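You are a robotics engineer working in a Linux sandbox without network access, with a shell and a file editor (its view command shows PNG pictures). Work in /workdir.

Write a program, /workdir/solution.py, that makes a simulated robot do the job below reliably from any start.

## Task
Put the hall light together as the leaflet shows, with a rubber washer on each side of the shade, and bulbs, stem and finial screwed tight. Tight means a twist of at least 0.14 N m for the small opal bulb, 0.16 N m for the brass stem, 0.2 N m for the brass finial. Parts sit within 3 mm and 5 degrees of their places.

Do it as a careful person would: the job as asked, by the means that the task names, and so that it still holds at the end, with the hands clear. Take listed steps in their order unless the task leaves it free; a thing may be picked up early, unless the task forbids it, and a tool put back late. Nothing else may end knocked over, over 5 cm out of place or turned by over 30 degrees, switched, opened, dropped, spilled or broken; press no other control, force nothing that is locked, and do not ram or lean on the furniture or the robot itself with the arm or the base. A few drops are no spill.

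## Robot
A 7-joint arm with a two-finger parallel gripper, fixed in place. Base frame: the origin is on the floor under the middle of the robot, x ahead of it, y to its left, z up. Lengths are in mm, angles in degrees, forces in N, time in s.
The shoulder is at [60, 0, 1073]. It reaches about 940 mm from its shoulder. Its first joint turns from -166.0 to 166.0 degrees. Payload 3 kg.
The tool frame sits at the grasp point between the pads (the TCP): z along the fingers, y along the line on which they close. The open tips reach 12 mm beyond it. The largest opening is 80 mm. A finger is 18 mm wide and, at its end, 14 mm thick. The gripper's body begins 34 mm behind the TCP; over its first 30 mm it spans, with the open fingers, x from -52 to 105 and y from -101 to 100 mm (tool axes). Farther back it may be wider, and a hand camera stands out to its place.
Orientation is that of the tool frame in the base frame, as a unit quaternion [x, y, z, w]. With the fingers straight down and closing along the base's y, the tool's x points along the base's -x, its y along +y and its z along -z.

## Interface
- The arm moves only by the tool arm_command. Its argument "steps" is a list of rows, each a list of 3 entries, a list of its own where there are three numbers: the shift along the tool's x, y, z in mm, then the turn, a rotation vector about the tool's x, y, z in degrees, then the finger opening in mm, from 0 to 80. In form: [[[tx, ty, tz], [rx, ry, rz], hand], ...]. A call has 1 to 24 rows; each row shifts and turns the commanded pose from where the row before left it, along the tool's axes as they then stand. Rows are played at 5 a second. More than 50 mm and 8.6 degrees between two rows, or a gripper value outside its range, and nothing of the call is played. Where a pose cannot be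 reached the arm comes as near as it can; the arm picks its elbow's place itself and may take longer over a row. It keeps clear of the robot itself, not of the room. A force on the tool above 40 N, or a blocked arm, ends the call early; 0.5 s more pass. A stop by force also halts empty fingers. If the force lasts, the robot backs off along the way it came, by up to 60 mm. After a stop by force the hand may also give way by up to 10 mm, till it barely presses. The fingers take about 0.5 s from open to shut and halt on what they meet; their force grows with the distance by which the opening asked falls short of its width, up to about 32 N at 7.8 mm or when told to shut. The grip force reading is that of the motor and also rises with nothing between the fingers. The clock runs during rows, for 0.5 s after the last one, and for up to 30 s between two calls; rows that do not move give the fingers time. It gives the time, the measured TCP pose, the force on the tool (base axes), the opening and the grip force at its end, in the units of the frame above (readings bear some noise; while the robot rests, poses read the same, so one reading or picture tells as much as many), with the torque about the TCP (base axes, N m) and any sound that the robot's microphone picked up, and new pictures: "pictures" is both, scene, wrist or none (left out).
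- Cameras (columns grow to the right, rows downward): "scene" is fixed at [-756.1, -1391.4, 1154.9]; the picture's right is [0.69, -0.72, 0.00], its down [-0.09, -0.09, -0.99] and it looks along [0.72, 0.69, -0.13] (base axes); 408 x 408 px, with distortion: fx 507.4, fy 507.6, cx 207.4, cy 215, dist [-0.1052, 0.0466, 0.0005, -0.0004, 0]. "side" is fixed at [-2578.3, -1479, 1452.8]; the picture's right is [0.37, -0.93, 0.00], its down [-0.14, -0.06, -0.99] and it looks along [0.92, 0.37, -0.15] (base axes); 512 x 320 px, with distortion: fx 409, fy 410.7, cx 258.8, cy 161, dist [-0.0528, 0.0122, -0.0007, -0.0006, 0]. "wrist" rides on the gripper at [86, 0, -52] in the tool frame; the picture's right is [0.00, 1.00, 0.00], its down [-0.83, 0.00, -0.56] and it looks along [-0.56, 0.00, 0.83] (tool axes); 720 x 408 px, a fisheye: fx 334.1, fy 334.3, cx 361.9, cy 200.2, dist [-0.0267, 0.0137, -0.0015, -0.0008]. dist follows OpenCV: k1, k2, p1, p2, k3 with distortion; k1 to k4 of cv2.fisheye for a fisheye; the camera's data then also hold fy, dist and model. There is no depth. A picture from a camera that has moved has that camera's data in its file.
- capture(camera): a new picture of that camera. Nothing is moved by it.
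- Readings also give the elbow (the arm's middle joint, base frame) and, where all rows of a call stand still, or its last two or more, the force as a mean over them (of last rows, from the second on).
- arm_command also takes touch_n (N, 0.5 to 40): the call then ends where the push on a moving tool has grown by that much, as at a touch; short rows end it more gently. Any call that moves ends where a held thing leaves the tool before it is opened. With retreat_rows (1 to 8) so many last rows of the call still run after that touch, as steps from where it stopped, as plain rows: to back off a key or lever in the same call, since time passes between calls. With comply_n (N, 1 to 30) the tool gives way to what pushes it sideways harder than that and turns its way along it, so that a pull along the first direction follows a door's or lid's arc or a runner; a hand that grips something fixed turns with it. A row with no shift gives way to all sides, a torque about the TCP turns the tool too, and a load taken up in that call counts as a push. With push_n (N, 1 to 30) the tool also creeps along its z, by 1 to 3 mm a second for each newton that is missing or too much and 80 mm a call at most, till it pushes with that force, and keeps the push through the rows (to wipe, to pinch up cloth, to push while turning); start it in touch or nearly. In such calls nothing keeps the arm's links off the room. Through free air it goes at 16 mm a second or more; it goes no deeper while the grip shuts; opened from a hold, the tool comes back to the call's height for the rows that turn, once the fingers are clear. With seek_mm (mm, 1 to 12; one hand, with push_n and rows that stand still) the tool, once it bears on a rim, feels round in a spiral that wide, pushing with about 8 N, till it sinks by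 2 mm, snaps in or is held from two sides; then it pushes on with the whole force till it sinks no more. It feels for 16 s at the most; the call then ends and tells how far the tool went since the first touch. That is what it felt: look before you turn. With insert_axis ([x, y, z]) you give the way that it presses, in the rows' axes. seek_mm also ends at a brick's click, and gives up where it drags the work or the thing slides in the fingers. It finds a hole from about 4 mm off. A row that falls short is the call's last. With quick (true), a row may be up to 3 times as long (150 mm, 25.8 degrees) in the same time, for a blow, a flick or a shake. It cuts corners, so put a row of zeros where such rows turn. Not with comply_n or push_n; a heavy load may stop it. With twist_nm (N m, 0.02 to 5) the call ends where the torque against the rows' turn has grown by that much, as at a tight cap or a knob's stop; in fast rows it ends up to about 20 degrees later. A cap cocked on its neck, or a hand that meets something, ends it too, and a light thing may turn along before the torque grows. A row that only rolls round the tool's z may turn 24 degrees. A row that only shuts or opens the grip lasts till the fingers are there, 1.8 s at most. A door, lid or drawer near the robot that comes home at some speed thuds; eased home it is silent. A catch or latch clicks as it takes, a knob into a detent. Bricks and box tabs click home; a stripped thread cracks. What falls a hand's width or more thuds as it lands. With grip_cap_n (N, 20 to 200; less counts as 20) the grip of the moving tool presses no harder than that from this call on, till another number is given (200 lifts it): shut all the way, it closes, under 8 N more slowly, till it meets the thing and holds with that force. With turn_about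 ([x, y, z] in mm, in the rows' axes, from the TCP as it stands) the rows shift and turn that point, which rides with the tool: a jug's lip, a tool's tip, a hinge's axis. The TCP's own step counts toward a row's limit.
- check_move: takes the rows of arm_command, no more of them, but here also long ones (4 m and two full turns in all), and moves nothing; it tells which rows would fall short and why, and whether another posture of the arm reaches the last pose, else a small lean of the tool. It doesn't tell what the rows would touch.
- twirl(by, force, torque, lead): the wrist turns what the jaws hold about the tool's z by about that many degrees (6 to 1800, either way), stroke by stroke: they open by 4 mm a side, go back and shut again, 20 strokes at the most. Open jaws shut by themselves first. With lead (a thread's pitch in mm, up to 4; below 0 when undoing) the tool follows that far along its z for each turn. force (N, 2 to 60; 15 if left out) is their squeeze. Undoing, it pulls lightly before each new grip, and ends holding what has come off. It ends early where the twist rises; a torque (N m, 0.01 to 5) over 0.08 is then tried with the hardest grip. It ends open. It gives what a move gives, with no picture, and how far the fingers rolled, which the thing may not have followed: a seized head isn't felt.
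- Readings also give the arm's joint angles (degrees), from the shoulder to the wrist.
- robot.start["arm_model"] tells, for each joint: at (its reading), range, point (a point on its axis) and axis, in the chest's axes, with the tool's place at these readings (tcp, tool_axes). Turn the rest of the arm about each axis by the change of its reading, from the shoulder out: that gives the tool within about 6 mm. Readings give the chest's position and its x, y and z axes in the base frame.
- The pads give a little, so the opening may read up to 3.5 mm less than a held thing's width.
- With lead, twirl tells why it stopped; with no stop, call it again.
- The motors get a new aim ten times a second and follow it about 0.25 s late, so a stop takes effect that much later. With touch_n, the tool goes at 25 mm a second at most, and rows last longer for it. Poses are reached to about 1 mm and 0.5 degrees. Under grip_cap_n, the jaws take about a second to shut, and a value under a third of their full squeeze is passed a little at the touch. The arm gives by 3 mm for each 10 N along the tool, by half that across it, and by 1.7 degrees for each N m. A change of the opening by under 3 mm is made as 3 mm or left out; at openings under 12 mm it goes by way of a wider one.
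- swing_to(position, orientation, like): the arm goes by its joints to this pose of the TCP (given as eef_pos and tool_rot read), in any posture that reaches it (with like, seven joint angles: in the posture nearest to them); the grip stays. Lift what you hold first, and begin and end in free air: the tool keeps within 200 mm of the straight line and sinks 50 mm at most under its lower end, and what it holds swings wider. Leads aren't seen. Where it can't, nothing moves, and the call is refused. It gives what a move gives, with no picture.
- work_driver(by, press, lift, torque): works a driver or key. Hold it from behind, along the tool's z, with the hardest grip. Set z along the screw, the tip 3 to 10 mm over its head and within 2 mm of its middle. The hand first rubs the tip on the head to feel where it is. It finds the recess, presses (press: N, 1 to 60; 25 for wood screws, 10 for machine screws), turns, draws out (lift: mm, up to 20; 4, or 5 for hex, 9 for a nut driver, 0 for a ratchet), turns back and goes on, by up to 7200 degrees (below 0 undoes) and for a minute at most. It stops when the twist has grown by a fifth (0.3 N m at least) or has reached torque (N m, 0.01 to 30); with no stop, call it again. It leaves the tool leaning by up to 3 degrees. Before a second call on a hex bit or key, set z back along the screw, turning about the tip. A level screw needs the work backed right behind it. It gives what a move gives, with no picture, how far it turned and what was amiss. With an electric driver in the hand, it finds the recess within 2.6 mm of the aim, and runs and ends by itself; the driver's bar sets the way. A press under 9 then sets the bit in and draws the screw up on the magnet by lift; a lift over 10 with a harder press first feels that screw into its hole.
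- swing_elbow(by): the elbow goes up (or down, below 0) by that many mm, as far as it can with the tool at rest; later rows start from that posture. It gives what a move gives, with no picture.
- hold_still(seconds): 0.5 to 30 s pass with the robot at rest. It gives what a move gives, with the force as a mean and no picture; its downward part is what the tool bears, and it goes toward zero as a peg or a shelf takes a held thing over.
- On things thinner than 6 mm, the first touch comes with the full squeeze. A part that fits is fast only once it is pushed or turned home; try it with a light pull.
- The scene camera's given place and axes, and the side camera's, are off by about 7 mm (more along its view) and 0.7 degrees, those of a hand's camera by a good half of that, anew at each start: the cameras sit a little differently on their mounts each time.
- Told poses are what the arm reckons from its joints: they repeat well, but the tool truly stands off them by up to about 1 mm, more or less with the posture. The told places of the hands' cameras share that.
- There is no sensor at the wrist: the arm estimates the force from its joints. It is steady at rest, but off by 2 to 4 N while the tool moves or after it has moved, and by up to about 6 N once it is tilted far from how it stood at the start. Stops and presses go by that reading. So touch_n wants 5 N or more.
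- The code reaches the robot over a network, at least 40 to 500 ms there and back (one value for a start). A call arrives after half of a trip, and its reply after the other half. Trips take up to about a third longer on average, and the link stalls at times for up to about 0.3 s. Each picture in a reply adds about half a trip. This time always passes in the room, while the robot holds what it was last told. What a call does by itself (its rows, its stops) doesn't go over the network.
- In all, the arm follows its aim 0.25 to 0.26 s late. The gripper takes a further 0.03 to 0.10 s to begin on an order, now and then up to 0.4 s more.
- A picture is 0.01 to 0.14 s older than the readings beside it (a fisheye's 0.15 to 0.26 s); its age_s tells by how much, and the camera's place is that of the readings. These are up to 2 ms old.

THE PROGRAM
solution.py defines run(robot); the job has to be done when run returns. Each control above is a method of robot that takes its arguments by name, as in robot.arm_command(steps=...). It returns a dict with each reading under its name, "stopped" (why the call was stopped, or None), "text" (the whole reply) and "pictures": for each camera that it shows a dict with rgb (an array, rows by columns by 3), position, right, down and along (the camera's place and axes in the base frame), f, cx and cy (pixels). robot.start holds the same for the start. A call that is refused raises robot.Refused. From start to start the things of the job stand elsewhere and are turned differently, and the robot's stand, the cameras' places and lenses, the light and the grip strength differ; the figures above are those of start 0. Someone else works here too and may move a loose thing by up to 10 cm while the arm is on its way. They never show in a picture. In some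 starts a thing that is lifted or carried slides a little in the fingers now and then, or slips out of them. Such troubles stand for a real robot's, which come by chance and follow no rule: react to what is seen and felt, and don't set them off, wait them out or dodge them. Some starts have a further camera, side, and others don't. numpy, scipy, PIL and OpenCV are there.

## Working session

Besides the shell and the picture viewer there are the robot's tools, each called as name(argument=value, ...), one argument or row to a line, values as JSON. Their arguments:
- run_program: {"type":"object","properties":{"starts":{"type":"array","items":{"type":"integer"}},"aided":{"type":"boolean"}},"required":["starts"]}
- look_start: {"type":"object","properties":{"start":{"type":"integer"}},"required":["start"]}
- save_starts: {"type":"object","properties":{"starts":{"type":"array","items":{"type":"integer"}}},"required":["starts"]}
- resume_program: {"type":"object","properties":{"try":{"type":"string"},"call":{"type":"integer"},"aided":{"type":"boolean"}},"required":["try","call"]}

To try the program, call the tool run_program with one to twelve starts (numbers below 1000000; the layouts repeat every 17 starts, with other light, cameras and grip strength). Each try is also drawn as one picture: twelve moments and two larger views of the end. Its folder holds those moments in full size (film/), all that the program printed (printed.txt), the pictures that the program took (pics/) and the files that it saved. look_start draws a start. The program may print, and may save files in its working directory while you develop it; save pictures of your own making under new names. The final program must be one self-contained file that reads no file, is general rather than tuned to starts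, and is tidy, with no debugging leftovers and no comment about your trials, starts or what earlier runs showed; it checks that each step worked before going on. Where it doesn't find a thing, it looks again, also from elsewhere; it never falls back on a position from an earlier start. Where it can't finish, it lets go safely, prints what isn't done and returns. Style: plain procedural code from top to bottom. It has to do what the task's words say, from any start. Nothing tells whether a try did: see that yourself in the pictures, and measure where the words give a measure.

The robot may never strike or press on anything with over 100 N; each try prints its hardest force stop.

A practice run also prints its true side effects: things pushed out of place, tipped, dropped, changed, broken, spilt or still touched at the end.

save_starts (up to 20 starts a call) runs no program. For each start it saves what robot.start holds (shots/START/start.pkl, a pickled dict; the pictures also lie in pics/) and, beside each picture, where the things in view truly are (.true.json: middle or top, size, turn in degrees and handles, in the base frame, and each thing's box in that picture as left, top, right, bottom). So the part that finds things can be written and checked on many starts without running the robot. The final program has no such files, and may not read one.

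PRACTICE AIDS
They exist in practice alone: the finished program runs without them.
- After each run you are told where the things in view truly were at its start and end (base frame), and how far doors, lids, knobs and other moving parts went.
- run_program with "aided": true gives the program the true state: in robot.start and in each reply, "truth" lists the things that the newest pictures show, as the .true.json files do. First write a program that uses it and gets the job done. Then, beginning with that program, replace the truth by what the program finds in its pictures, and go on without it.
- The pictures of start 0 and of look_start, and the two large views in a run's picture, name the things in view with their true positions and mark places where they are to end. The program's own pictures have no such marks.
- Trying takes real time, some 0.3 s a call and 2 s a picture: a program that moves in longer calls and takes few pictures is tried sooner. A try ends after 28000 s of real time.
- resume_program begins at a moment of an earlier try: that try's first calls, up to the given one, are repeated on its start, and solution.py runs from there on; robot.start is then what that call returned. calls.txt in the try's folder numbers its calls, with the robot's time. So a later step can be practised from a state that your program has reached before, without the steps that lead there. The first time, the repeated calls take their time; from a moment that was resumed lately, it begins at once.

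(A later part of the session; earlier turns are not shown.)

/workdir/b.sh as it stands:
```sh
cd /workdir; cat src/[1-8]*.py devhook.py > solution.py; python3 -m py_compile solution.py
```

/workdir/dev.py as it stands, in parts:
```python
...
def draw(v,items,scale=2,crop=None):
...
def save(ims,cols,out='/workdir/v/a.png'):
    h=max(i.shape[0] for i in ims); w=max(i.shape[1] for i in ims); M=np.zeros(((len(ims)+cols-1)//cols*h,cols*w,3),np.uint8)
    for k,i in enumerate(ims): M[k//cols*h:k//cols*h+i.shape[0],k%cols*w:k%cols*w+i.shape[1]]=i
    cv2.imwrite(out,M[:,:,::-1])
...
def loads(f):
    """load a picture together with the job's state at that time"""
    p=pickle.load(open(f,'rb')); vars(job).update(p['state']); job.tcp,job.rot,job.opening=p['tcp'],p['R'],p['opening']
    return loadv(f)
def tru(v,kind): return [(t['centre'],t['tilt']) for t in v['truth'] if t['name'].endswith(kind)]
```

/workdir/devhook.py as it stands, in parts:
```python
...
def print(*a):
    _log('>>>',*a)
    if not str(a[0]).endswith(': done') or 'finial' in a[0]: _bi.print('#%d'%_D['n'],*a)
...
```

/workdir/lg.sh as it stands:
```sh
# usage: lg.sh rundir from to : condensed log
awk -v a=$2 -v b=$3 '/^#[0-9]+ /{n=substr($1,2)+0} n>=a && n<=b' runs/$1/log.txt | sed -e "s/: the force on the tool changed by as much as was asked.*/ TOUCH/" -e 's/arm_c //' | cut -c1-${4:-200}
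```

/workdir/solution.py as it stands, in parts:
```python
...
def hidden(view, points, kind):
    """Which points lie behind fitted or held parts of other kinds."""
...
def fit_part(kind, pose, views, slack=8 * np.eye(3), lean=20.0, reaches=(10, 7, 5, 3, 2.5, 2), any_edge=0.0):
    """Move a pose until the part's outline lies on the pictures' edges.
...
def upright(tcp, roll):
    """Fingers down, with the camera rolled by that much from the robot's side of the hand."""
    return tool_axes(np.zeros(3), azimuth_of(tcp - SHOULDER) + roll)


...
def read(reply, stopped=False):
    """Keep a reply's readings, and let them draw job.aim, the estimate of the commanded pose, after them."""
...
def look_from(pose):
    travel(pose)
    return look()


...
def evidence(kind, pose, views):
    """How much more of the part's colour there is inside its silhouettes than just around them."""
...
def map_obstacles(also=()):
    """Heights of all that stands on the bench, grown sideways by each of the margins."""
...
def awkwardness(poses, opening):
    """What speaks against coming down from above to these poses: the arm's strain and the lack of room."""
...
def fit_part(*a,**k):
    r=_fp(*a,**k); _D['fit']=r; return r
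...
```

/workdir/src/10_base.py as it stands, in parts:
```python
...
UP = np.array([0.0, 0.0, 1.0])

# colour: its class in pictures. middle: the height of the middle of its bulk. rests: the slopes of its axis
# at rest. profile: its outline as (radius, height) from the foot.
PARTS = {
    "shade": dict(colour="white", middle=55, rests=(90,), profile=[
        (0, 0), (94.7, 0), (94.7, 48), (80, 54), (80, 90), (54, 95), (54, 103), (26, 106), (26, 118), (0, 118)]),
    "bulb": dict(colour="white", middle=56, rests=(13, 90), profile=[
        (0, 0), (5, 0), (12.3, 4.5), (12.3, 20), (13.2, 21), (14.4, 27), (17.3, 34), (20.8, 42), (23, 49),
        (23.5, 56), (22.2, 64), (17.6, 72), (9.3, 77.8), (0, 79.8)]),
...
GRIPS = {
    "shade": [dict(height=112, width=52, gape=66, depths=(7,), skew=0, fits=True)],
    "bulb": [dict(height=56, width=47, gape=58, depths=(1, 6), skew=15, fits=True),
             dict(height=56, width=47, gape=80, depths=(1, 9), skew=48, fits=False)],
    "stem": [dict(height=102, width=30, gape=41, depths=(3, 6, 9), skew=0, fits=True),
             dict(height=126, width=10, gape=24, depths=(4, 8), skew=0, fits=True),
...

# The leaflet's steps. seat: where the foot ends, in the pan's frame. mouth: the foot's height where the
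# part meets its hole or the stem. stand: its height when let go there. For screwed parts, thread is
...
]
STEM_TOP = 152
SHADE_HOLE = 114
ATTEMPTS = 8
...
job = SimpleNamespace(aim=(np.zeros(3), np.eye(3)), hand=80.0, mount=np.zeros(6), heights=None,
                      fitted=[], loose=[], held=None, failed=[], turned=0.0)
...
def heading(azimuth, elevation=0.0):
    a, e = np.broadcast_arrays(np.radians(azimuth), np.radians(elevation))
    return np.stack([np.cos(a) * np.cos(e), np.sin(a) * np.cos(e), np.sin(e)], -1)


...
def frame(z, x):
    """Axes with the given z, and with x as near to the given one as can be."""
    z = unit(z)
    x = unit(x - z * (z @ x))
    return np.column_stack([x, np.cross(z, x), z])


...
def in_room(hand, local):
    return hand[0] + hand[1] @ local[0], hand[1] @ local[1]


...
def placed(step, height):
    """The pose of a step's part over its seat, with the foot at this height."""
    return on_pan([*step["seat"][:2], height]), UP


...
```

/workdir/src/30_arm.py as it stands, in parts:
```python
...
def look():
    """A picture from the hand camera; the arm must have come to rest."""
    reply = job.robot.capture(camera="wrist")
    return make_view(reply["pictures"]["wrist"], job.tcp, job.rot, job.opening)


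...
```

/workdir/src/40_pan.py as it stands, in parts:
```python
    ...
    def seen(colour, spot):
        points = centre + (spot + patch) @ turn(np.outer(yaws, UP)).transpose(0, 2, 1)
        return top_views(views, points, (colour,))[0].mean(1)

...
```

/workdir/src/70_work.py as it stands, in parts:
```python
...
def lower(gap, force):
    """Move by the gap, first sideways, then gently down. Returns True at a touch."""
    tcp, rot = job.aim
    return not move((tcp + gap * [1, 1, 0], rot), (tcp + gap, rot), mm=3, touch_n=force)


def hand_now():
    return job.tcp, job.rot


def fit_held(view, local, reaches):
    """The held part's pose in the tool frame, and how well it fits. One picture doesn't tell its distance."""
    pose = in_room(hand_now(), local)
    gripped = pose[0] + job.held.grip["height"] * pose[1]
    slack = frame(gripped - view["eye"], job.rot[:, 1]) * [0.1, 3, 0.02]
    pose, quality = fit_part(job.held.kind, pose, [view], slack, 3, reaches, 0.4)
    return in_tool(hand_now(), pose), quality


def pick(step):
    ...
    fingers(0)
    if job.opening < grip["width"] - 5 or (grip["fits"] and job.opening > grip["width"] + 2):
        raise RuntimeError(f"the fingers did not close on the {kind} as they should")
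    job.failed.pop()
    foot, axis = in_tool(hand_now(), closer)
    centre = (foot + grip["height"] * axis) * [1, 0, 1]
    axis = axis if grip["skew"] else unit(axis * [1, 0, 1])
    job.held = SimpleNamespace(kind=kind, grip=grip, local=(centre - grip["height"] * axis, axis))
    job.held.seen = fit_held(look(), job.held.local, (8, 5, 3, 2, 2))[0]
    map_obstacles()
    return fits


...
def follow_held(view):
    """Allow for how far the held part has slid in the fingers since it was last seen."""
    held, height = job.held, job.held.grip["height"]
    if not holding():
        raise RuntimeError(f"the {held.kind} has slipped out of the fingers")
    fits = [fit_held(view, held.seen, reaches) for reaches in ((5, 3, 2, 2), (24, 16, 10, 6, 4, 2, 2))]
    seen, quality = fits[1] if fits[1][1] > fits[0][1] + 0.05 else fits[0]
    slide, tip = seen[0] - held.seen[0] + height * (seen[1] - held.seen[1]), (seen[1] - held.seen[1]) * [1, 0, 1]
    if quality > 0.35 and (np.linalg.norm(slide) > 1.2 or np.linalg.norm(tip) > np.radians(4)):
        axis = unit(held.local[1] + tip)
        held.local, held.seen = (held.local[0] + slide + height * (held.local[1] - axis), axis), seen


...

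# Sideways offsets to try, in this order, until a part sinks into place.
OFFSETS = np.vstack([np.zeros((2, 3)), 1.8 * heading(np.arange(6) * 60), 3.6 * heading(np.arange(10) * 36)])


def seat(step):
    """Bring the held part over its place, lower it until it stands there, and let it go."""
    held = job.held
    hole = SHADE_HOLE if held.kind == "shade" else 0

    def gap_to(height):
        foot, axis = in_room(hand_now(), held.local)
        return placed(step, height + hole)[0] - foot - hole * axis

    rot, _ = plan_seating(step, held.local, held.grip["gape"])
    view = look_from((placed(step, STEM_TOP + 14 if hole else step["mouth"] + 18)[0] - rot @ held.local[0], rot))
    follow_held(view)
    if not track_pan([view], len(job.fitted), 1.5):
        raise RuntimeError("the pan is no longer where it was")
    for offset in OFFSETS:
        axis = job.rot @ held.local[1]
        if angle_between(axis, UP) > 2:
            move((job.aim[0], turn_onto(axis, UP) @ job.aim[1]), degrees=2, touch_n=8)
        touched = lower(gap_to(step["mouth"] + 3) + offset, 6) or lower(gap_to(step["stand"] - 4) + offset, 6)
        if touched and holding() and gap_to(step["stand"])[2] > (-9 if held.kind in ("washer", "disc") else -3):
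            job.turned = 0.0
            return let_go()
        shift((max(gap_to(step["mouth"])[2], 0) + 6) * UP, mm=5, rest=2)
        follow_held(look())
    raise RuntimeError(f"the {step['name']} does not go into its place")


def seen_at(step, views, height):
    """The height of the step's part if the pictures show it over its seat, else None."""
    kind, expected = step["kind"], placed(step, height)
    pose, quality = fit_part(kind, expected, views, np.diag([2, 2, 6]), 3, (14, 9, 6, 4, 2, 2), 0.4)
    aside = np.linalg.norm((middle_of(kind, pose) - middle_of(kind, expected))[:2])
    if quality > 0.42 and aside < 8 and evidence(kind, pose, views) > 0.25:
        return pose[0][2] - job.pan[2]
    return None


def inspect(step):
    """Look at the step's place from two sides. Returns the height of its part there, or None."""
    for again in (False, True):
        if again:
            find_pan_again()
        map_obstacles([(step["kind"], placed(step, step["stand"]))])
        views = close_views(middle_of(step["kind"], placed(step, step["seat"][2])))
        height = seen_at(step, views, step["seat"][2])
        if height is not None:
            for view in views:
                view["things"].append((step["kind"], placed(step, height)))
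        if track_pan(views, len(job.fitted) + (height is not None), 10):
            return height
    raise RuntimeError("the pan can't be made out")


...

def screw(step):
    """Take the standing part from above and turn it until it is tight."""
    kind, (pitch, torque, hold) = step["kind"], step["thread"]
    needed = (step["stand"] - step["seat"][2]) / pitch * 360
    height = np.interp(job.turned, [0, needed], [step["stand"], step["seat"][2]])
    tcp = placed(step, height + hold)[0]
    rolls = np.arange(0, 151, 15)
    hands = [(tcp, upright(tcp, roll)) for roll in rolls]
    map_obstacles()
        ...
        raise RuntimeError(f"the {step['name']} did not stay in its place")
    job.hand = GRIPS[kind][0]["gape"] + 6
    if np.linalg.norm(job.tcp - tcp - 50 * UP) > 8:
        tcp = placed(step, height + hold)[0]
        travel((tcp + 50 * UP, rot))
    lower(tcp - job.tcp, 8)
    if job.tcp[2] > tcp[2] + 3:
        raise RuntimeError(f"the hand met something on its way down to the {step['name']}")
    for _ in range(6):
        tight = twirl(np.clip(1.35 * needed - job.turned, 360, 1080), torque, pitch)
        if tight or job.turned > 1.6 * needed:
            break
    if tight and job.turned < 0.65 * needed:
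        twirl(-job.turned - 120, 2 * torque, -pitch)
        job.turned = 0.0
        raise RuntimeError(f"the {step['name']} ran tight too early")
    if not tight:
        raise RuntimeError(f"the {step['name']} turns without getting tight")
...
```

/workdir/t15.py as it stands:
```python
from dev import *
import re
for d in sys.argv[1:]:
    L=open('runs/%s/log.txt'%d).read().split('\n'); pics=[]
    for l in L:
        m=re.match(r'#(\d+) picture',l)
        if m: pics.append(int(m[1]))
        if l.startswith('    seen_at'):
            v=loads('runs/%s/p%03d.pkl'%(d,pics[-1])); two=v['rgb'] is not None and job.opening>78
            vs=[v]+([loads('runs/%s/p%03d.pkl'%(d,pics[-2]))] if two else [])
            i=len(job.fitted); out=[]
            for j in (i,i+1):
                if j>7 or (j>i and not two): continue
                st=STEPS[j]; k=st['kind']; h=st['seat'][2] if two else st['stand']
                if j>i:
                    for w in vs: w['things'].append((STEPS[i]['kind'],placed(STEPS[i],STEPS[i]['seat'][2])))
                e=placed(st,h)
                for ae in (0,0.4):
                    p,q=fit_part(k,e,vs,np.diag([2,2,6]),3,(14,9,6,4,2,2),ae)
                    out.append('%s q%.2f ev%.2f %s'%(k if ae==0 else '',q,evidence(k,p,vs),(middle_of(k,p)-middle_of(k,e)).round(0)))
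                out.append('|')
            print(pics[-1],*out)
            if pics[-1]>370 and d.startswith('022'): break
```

```bash
cd /workdir; grep -h seen_at runs/023_start*/log.txt | awk '{print $7, $2, "q",$4,"ev",$6}' | sort | awk '{a[$1]=a[$1]" ("$2" "$4" "$6")"} END{for(k in a) print k, a[k]}'; sh lg.sh 023_start3 151 164 170 | grep -v "picture" | grep -v fit_held
```

```text
finial  (139.7 0.62 0.60) (140.1 0.69 0.64) (140.2 0.72 0.64) (140.3 0.59 0.63) (140.7 0.63 0.62) (143.9 0.76 0.66) (144.4 0.70 0.67) (145.2 0.77 0.68) (145.6 0.77 0.65) (146.1 0.76 0.68)
washer  (117.3 0.94 0.65) (117.4 0.90 0.66) (117.9 0.96 0.67) (118.1 0.95 0.65) (118.6 0.88 0.65) (118.6 0.92 0.66) (124.6 0.98 0.69) (125.1 0.99 0.67) (125.2 0.99 0.71) (125.9 0.99 0.70) (126.1 0.99 0.70) (None 0.00 0.41) (None 0.00 0.41) (None 0.00 0.43) (None 0.00 0.43)
bulb  (13.8 0.73 0.55) (13.8 0.76 0.65) (13.9 0.70 0.53) (13.9 0.75 0.64) (14.0 0.74 0.55) (14.0 0.74 0.64) (14.1 0.72 0.64) (14.2 0.64 0.53) (14.2 0.75 0.64) (14.2 0.78 0.64) (14.4 0.74 0.66) (14.4 0.76 0.65) (24.1 0.70 0.47) (24.6 0.71 0.41) (24.6 0.72 0.49) (24.6 0.81 0.72) (24.9 0.69 0.49) (25.1 0.68 0.47) (25.1 0.72 0.50) (25.1 0.83 0.71) (25.2 0.84 0.72) (25.3 0.83 0.72) (25.3 0.88 0.73) (25.8 0.82 0.72)
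disc  (129.5 0.90 0.94) (129.6 0.89 0.96) (129.7 0.90 0.87) (129.8 0.89 0.89) (130.2 0.88 0.87)
stem  (10.2 0.69 0.63) (11.6 0.78 0.71) (12.0 0.75 0.77) (12.3 0.79 0.77) (13.1 0.73 0.83) (13.5 0.77 0.75) (13.7 0.76 0.72) (9.6 0.65 0.70) (9.8 0.54 0.62) (9.8 0.68 0.67) (9.9 0.66 0.62) (9.9 0.74 0.79)
shade  (7.4 0.85 0.83) (7.4 0.87 0.87) (7.6 0.85 0.86) (7.7 0.89 0.87) (7.8 0.82 0.80) (8.0 0.46 0.51) (9.8 0.45 0.51)
#151 478s 2 6 h 0.0 [590.0, 220.3, 884.2] tilt 37 F [0.4, 0.1, -1.4] op 28.5 J [2, 22, 14, 122, 48, 45, -123] 
    lower False foot [ 0.7  3.4 25.4]
#152 481s 7 6 h 0.0 [590.4, 219.3, 872.5] tilt 37 F [-1.1, -2.6, 1.6] op 28.5 J [2, 24, 14, 122, 49, 44, -124] ['stopped in row 7 TOUCH
    lower True foot [ 1.2  2.4 13.7]
#153 482s 2 h 41.0 [590.9, 220.5, 872.4] tilt 37 F [-0.5, -0.6, 1.4] op 40.5 J [2, 24, 14, 121, 49, 44, -124] 
#154 484s 3 h 41.0 [590.1, 220.0, 917.3] tilt 37 F [0.7, 0.0, -0.8] op 40.5 J [2, 18, 14, 122, 47, 48, -120] 
#155 487s 10 h 47.0 [588.6, 219.8, 927.2] tilt 0 F [0.2, 0.4, -1.5] op 47.5 J [16, 15, 6, 122, -2, 43, -88] 
    seen_at 12.0 q 0.75 ev 0.77 stem [589.  221.5 835. ] t1 ERR [-1.   0.5 -2. ] t1
#157 493s 18 8 h 47.0 [589.5, 219.3, 876.4] tilt 0 F [0.0, 0.0, -0.3] op 47.5 J [16, 21, 6, 122, -4, 37, -87] 
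    lower False 
#158 558s twirl 1080.0 15 0.3 1.0 h  [589.5, 221.0, 873.3] tilt 0 F [1.2, -0.1, -0.3] op 45.2 J [37, 22, -14, 122, 8, 37, 86] ['fingers rolled: 1080.0', 'strokes: 7']
#159 594s twirl 864.0000000000002 15 0.3 1.0 h  [589.5, 220.7, 872.9] tilt 0 F [0.8, -0.3, -1.2] op 45.8 J [30, 21, -7, 122, 4, 37, 41] ['fingers rolled: 352.0', 'strokes
#160 596s 4 h 46.0 [589.2, 220.4, 932.7] tilt 0 F [0.3, 0.5, -0.8] op 45.8 J [30, 15, -8, 121, 3, 45, 42] 
#161 598s 5 h 80.0 [592.4, 218.0, 934.0] tilt 0 F [1.0, 0.8, -1.2] op 79.6 J [29, 15, -7, 121, 2, 44, 35] 
#163 604s 20 h 80.0 [588.2, 223.1, 933.9] tilt 0 F [0.2, -0.5, -0.7] op 79.6 J [16, 14, 8, 121, -3, 44, -76] 
    seen_at 9.6 q 0.65 ev 0.70 stem [589.5 220.  832.7] t1 ERR [-0.5  0.  -0.3] t1
    fit_pan [589.4 220.5 752. ] yaw 360.2 q 0.56
>>> stem: done
=== step lower washer at call 164 real 637
```

```bash
cd /workdir; cat > t16.py <<'E'
from dev import *
ims=[]
for n in sys.argv[2:]:
    v=loads('runs/%s/p%03d.pkl'%(sys.argv[1],int(n)))
    h=job.held
    loc=h.local
    if not hasattr(h,'seen'): h.seen=loc
    s,q=fit_held(v,h.seen,(24,16,10,6,4,2,2)); s2,q2=fit_held(v,h.seen,(5,3,2,2))
    if q2>q-0.05: s,q=s2,q2
    pose=in_room(hand_now(),s)
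    print(n,'foot local',loc[0],'seen',s[0],q,tru(v,h.kind),pose[0]+71*pose[1])
    ims.append(draw(v,[(h.kind,pose)],2)[:,440:1000]); 
save(ims,3)
E
python3 t16.py 023_start3 106 109 114
```

```text
106 foot local [64.08 -0.   81.66] seen [63.96 -0.56 81.89] 0.9543753990760216 [([504.0, 526.0, 764.0], 84)] [503.3  525.88 763.59]
109 foot local [64.08 -0.   81.66] seen [62.4   1.26 86.78] 0.8029577536661117 [([589.0, 220.0, 859.0], 1)] [588.56 220.69 859.47]
114 foot local [62.53  0.08 86.57] seen [61.8   1.32 87.48] 0.8604294478527608 [([588.0, 218.0, 851.0], 1)] [587.81 219.81 851.14]
```

View /workdir/v/a.png

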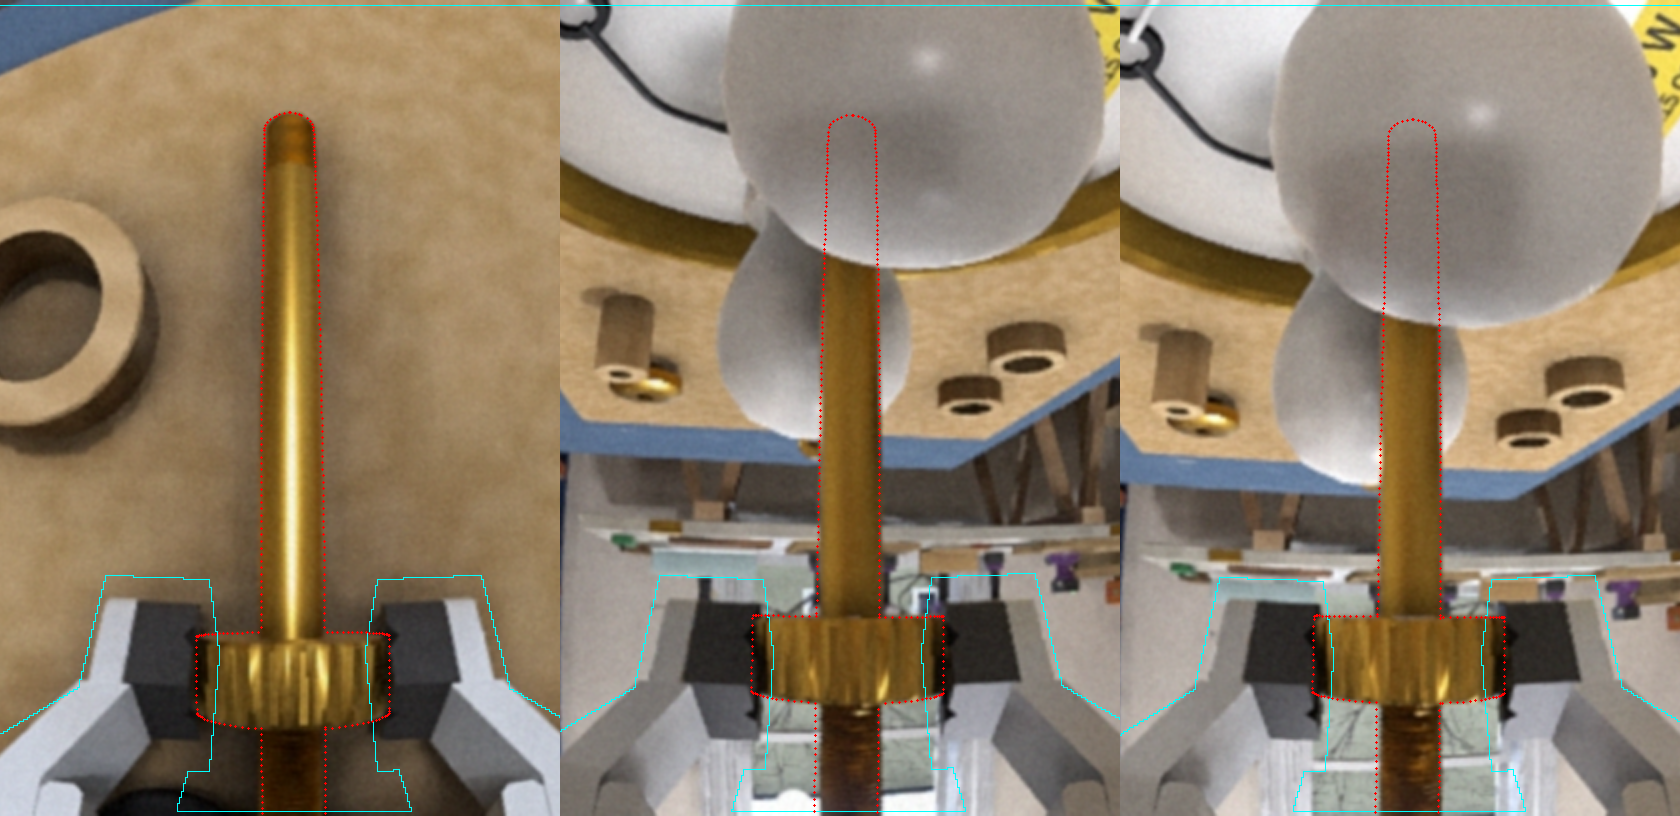

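```bash
cd /workdir; nproc; python3 t15.py 023_start0 023_start2 023_start5 023_start7 023_start13 023_start3 | awk -F'|' 'NF>2{print $2}' | sort -k1,1 -s | cut -c1-120
```

```text
2
 bulb q0.01 ev0.10 [-0.  0. -1.]  q0.24 ev0.07 [-2. -1.  0.] 
 bulb q0.03 ev0.15 [-0.  2.  5.]  q0.21 ev0.13 [-2.  1.  5.] 
 bulb q0.01 ev0.11 [-0.  0. -0.]  q0.25 ev0.07 [-0. -2.  4.] 
 bulb q0.01 ev-0.06 [ 0. -0.  0.]  q0.34 ev-0.07 [0. 1. 2.] 
 bulb q0.02 ev0.09 [-0.  0.  1.]  q0.22 ev0.07 [-1. -1.  2.] 
 bulb q0.01 ev0.14 [0. 2. 2.]  q0.28 ev0.08 [-2. -2.  1.] 
 disc q0.00 ev0.14 [0. 0. 0.]  q0.19 ev0.15 [ 5. -2. -8.] 
 disc q0.00 ev0.15 [0. 0. 0.]  q0.07 ev0.16 [-1.  2. -6.] 
 disc q0.04 ev0.15 [ 1.  0. -5.]  q0.42 ev0.11 [ 2. -5. -9.] 
 disc q0.00 ev0.16 [0. 0. 0.]  q0.31 ev0.16 [ 3.  1. -5.] 
 disc q0.00 ev0.15 [0. 0. 0.]  q0.14 ev0.15 [-4.  4. -8.] 
 disc q0.12 ev0.15 [ -1.  -1. -11.]  q0.24 ev0.20 [ 1.  2. -6.] 
 disc q0.15 ev0.13 [ -1.  -1. -12.]  q0.34 ev0.18 [-0.  1. -2.] 
 disc q0.12 ev0.14 [ -1.   0. -10.]  q0.36 ev0.20 [ 0.  0. -3.] 
 disc q0.11 ev0.15 [ -1.   0. -10.]  q0.34 ev0.19 [ 1.  1. -3.] 
 finial q0.11 ev0.42 [ 0. -0. -5.]  q0.19 ev0.41 [ 1.  2. -2.] 
 finial q0.12 ev0.44 [-0. -0. -5.]  q0.24 ev0.43 [-0.  0. -4.] 
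 finial q0.11 ev0.45 [-0.  0. -4.]  q0.25 ev0.46 [-0.  1. -5.] 
 finial q0.17 ev0.52 [ 0.  1. -5.]  q0.23 ev0.52 [ 1.  2. -5.] 
 finial q0.13 ev0.53 [-0. -0. -5.]  q0.20 ev0.53 [-0. -1. -5.] 
 shade q0.09 ev0.54 [ 1.  1. -6.]  q0.33 ev0.51 [-1.  0. -0.] 
 shade q0.07 ev0.55 [-1.  2. -2.]  q0.32 ev0.49 [-0.  5.  2.] 
 shade q0.07 ev0.51 [-0.  2. -1.]  q0.35 ev0.53 [ 0.  3. -5.] 
 shade q0.11 ev0.59 [ -0.   1. -11.]  q0.33 ev0.55 [ 0. -0. -0.] 
 shade q0.11 ev0.59 [ -0.   1. -11.]  q0.33 ev0.51 [-4. -1.  3.] 
 shade q0.10 ev0.52 [ 0.  2. -3.]  q0.37 ev0.53 [ 0. -0. -4.] 
 stem q0.08 ev0.13 [-0.  0.  3.]  q0.20 ev0.12 [ 1.  1. -1.] 
 stem q0.10 ev0.14 [-1.  1. -1.]  q0.19 ev0.14 [-0.  0. -1.] 
 stem q0.09 ev0.14 [-0.  1.  5.]  q0.23 ev0.13 [ 1. -0. -1.] 
 stem q0.11 ev0.05 [-0. -0. -4.]  q0.25 ev0.03 [ 1. -1. -4.] 
 stem q0.09 ev0.10 [-0.  0.  1.]  q0.30 ev0.10 [-1.  3. -4.] 
 stem q0.08 ev0.10 [-0.  0.  1.]  q0.27 ev0.07 [ 1. -1. -1.] 
 washer q0.00 ev-0.00 [0. 0. 0.]  q0.49 ev-0.00 [ 1. -0. -9.] 
 washer q0.00 ev0.00 [0. 0. 0.]  q0.14 ev0.00 [-6. -3. -0.] 
 washer q0.00 ev-0.00 [0. 0. 0.]  q0.34 ev-0.00 [-1.  1. -4.] 
 washer q0.00 ev0.00 [0. 0. 0.]  q0.17 ev0.00 [-4.  2.  4.] 
 washer q0.00 ev-0.00 [0. 0. 0.]  q0.34 ev-0.00 [-3.  2. -2.] 
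 washer q0.00 ev0.00 [0. 0. 0.]  q0.13 ev0.00 [0. 2. 3.] 
 washer q0.00 ev-0.01 [0. 0. 0.]  q0.52 ev-0.02 [ 0.  1. -9.] 
 washer q0.00 ev0.00 [0. 0. 0.]  q0.19 ev0.00 [1. 2. 3.] 
 washer q0.00 ev-0.00 [0. 0. 0.]  q0.35 ev0.00 [1. 0. 3.] 
 washer q0.00 ev0.00 [0. 0. 0.]  q0.07 ev0.00 [-0. -0.  2.] 
 washer q0.00 ev-0.00 [-0. -0. -2.]  q0.48 ev-0.01 [ 0.  0. -7.] 
 washer q0.00 ev0.21 [0. 0. 0.]  q0.00 ev0.21 [0. 0. 0.] 
 washer q0.00 ev0.22 [0. 0. 0.]  q0.00 ev0.22 [0. 0. 0.] 
```

```bash
cd /workdir; cp -r src src_old2; python3 - <<'E'
import re
def sub(f,a,b):
    s=open(f).read(); assert s.count(a)==1,(f,a,s.count(a)); open(f,'w').write(s.replace(a,b))
f='src/10_base.py'
sub(f,'''# colour: its class in pictures. middle: the height of the middle of its bulk. rests: the slopes of its axis
# at rest. profile: its outline as (radius, height) from the foot.''','''# colour: its class in pictures. likeness: how well pictures must match it to count as fitted. middle: the height
# of the middle of its bulk. rests: the slopes of its axis at rest. profile: (radius, height) from the foot.''')
for k,v in dict(shade=0.45,bulb=0.13,stem=0.15,disc=0.35,finial=0.23,washer=0.25).items():
    s=open(f).read(); s,n=re.subn(r'("%s": dict\(colour="\w+", )middle'%k,r'\1likeness=%s, middle'%v,s); assert n==1; open(f,'w').write(s)
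s=open(f).read()
a=s.index("# The leaflet's steps."); b=s.index("STEM_TOP")
s=s[:a]+'''# The leaflet's steps. seat: where the foot ends, in the pan's frame. Heights of the foot over the seat: looks, where
# the held part is looked at; mouth, where it meets its hole or the stem; stand, where it is let go. For screwed
# parts, thread is the pitch, the torque to tighten to (N m) and the TCP's height over the foot while turning.
STEPS = [
    dict(name="left bulb", kind="bulb", seat=(0, 45, 13.5), looks=(52,), mouth=34, stand=24.5, thread=(3.6, 0.28, 56)),
    dict(name="right bulb", kind="bulb", seat=(0, -45, 13.5), looks=(52,), mouth=34, stand=24.5, thread=(3.6, 0.28, 56)),
    dict(name="stem", kind="stem", seat=(0, 0, 10), looks=(100, 40), mouth=22, stand=14, thread=(1.0, 0.3, 111)),
    dict(name="lower washer", kind="washer", seat=(0, 0, 118), looks=(170,), mouth=152, stand=118, thread=None),
    dict(name="shade", kind="shade", seat=(0, 0, 8), looks=(166,), mouth=38, stand=8, thread=None),
    dict(name="upper washer", kind="washer", seat=(0, 0, 126), looks=(170,), mouth=152, stand=126, thread=None),
    dict(name="trim disc", kind="disc", seat=(0, 0, 130), looks=(170,), mouth=152, stand=130, thread=None),
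    dict(name="finial", kind="finial", seat=(0, 0, 141), looks=(170,), mouth=152, stand=146, thread=(1.0, 0.35, 14)),
]
'''+s[b:].replace("STEM_TOP = 152\n","")
open(f,'w').write(s)
f='src/70_work.py'
sub(f,'''    pose, quality = fit_part(job.held.kind, pose, [view], slack, 3, reaches, 0.4)
''','''    lean = 0.3 if hidden(view, pose[0][None], job.held.kind)[0] else 3
    pose, quality = fit_part(job.held.kind, pose, [view], slack, lean, reaches, 0.4)
''')
sub(f,'''    if quality > 0.35 and (np.linalg.norm(slide) > 1.2 or np.linalg.norm(tip) > np.radians(4)):
''','''    least_tip = np.radians(0.8 if held.kind == "stem" else 4)
    if quality > 0.35 and (np.linalg.norm(slide) > 1.2 or np.linalg.norm(tip) > least_tip):
''')
sub(f,'''# Sideways offsets to try, in this order, until a part sinks into place.
OFFSETS = np.vstack([np.zeros((2, 3)), 1.8 * heading(np.arange(6) * 60), 3.6 * heading(np.arange(10) * 36)])
''','''# Offsets to try, along and across the pads, until a part sinks into place: a honeycomb from its middle outward.
OFFSETS = [(0, 0, 0)] + sorted([(1.7 * (i + j / 2), 1.5 * j, 0) for i in range(-4, 5) for j in range(-2, 3)],
                               key=lambda offset: np.hypot(offset[0], 1.5 * offset[1]))[:25]
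''')
sub(f,'''    view = look_from((placed(step, STEM_TOP + 14 if hole else step["mouth"] + 18)[0] - rot @ held.local[0], rot))
    follow_held(view)
    if not''','''    for height in step["looks"]:
        view = look_from((placed(step, height)[0] - rot @ held.local[0], rot))
        follow_held(view)
    if not''')
sub(f,'''    for offset in OFFSETS:
''','''    for offset in OFFSETS @ frame(UP, np.cross(rot[:, 1], UP)).T:
''')
sub(f,'''    if quality > 0.42 and aside < 8 and evidence(kind, pose, views) > 0.25:
''','''    if aside < 8 and quality * evidence(kind, pose, views) > PARTS[kind]["likeness"]:
''')
sub(f,'''        map_obstacles([(step["kind"], placed(step, step["stand"]))])''','''        map_obstacles([(step["kind"], placed(step, step["mouth"]))])''')
s=open(f).read()
a=s.index("def screw(step)"); b=s.index("    for _ in range(6):\n        tight")
s=s[:a]+'''def reach_over(step, height):
    """Hover over a standing part, ready to turn it. Returns the TCP's place for that and a picture."""
    kind, tcp = step["kind"], placed(step, height + step["thread"][2])[0]
    rolls = np.arange(0, 151, 15)
    hands = [(tcp, upright(tcp, roll)) for roll in rolls]
    map_obstacles()
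    rot = hands[np.argmin(awkwardness(hands, GRIPS[kind][0]["gape"]) + abs(rolls - 90) / 60)][1]
    map_obstacles([(kind, placed(step, height))])
    job.hand = GRIPS[kind][0]["gape"] + 6
    return tcp, look_from((tcp + 50 * UP, rot))


def screw(step):
    """Take the standing part from above and turn it until it is tight."""
    pitch, torque, _ = step["thread"]
    needed = (step["stand"] - step["seat"][2]) / pitch * 360
    height = np.interp(job.turned, [0, needed], [step["stand"], step["seat"][2]])
    tcp, view = reach_over(step, height)
    if seen_at(step, [view], height) is None:
        if inspect(step) is None:
            raise RuntimeError(f"the {step['name']} did not stay in its place")
        tcp, _ = reach_over(step, height)
    lower(tcp - job.tcp, 8)
    if job.tcp[2] > tcp[2] + 3:
        raise RuntimeError(f"the hand met something on its way down to the {step['name']}")
'''+s[b:]
open(f,'w').write(s)
E
sh b.sh; grep -n STEM_TOP solution.py; python3 - <<'E'
exec(open('/workdir/dev.py').read())
print(np.array(OFFSETS))
print(OFFSETS @ frame(UP, np.array([0,1.,0])).T[:3])
E
```

```text
[[ 0.    0.    0.  ]
 [ 0.    0.    0.  ]
 [-1.7   0.    0.  ]
 [ 1.7   0.    0.  ]
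 [-0.85  1.5   0.  ]
 [-0.85 -1.5   0.  ]
 [ 0.85  1.5   0.  ]
 [ 0.85 -1.5   0.  ]
 [-3.4   0.    0.  ]
 [ 3.4   0.    0.  ]
 [-2.55  1.5   0.  ]
 [-2.55 -1.5   0.  ]
 [ 2.55  1.5   0.  ]
 [ 2.55 -1.5   0.  ]
 [ 0.    3.    0.  ]
 [ 0.   -3.    0.  ]
 [-4.25  1.5   0.  ]
 [-4.25 -1.5   0.  ]
 [ 4.25  1.5   0.  ]
 [ 4.25 -1.5   0.  ]
 [-1.7   3.    0.  ]
 [-1.7  -3.    0.  ]
 [ 1.7   3.    0.  ]
 [ 1.7  -3.    0.  ]
 [-5.1   0.    0.  ]
 [ 5.1   0.    0.  ]]
[[ 0.    0.    0.  ]
 [ 0.    0.    0.  ]
 [ 0.   -1.7   0.  ]
 [ 0.    1.7   0.  ]
 [-1.5  -0.85  0.  ]
 [ 1.5  -0.85  0.  ]
 [-1.5   0.85  0.  ]
 [ 1.5   0.85  0.  ]
 [ 0.   -3.4   0.  ]
 [ 0.    3.4   0.  ]
 [-1.5  -2.55  0.  ]
 [ 1.5  -2.55  0.  ]
 [-1.5   2.55  0.  ]
 [ 1.5   2.55  0.  ]
 [-3.    0.    0.  ]
 [ 3.    0.    0.  ]
 [-1.5  -4.25  0.  ]
 [ 1.5  -4.25  0.  ]
 [-1.5   4.25  0.  ]
 [ 1.5   4.25  0.  ]
 [-3.   -1.7   0.  ]
 [ 3.   -1.7   0.  ]
 [-3.    1.7   0.  ]
 [ 3.    1.7   0.  ]
 [ 0.   -5.1   0.  ]
 [ 0.    5.1   0.  ]]
```

```bash
cd /workdir; cat > ed.py <<'E'
def sub(f,a,b):
    f='/workdir/src/'+f
    s=open(f).read(); assert s.count(a)==1,(f,a,s.count(a)); open(f,'w').write(s.replace(a,b))
def between(f,a,b,new):
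    f='/workdir/src/'+f
    s=open(f).read(); i=s.index(a); j=s.index(b,i) if b else len(s); open(f,'w').write(s[:i]+new+s[j:])
E
python3 - <<'E'
from ed import *
f='70_work.py'
sub(f,'''    job.held.seen = fit_held(look(), job.held.local, (8, 5, 3, 2, 2))[0]
''','''    seen, _ = fit_held(look(), job.held.local, (8, 5, 3, 2, 2))
    job.held.seen = tuple(np.where([True, False, True], seen, job.held.local))
''')
sub(f,'''    slide, tip = seen[0] - held.seen[0] + height * (seen[1] - held.seen[1]), (seen[1] - held.seen[1]) * [1, 0, 1]
''','''    tip = seen[1] - held.seen[1]
    slide = seen[0] - held.seen[0] + height * tip
''')
E
sh b.sh
```

```text
(no output)
```

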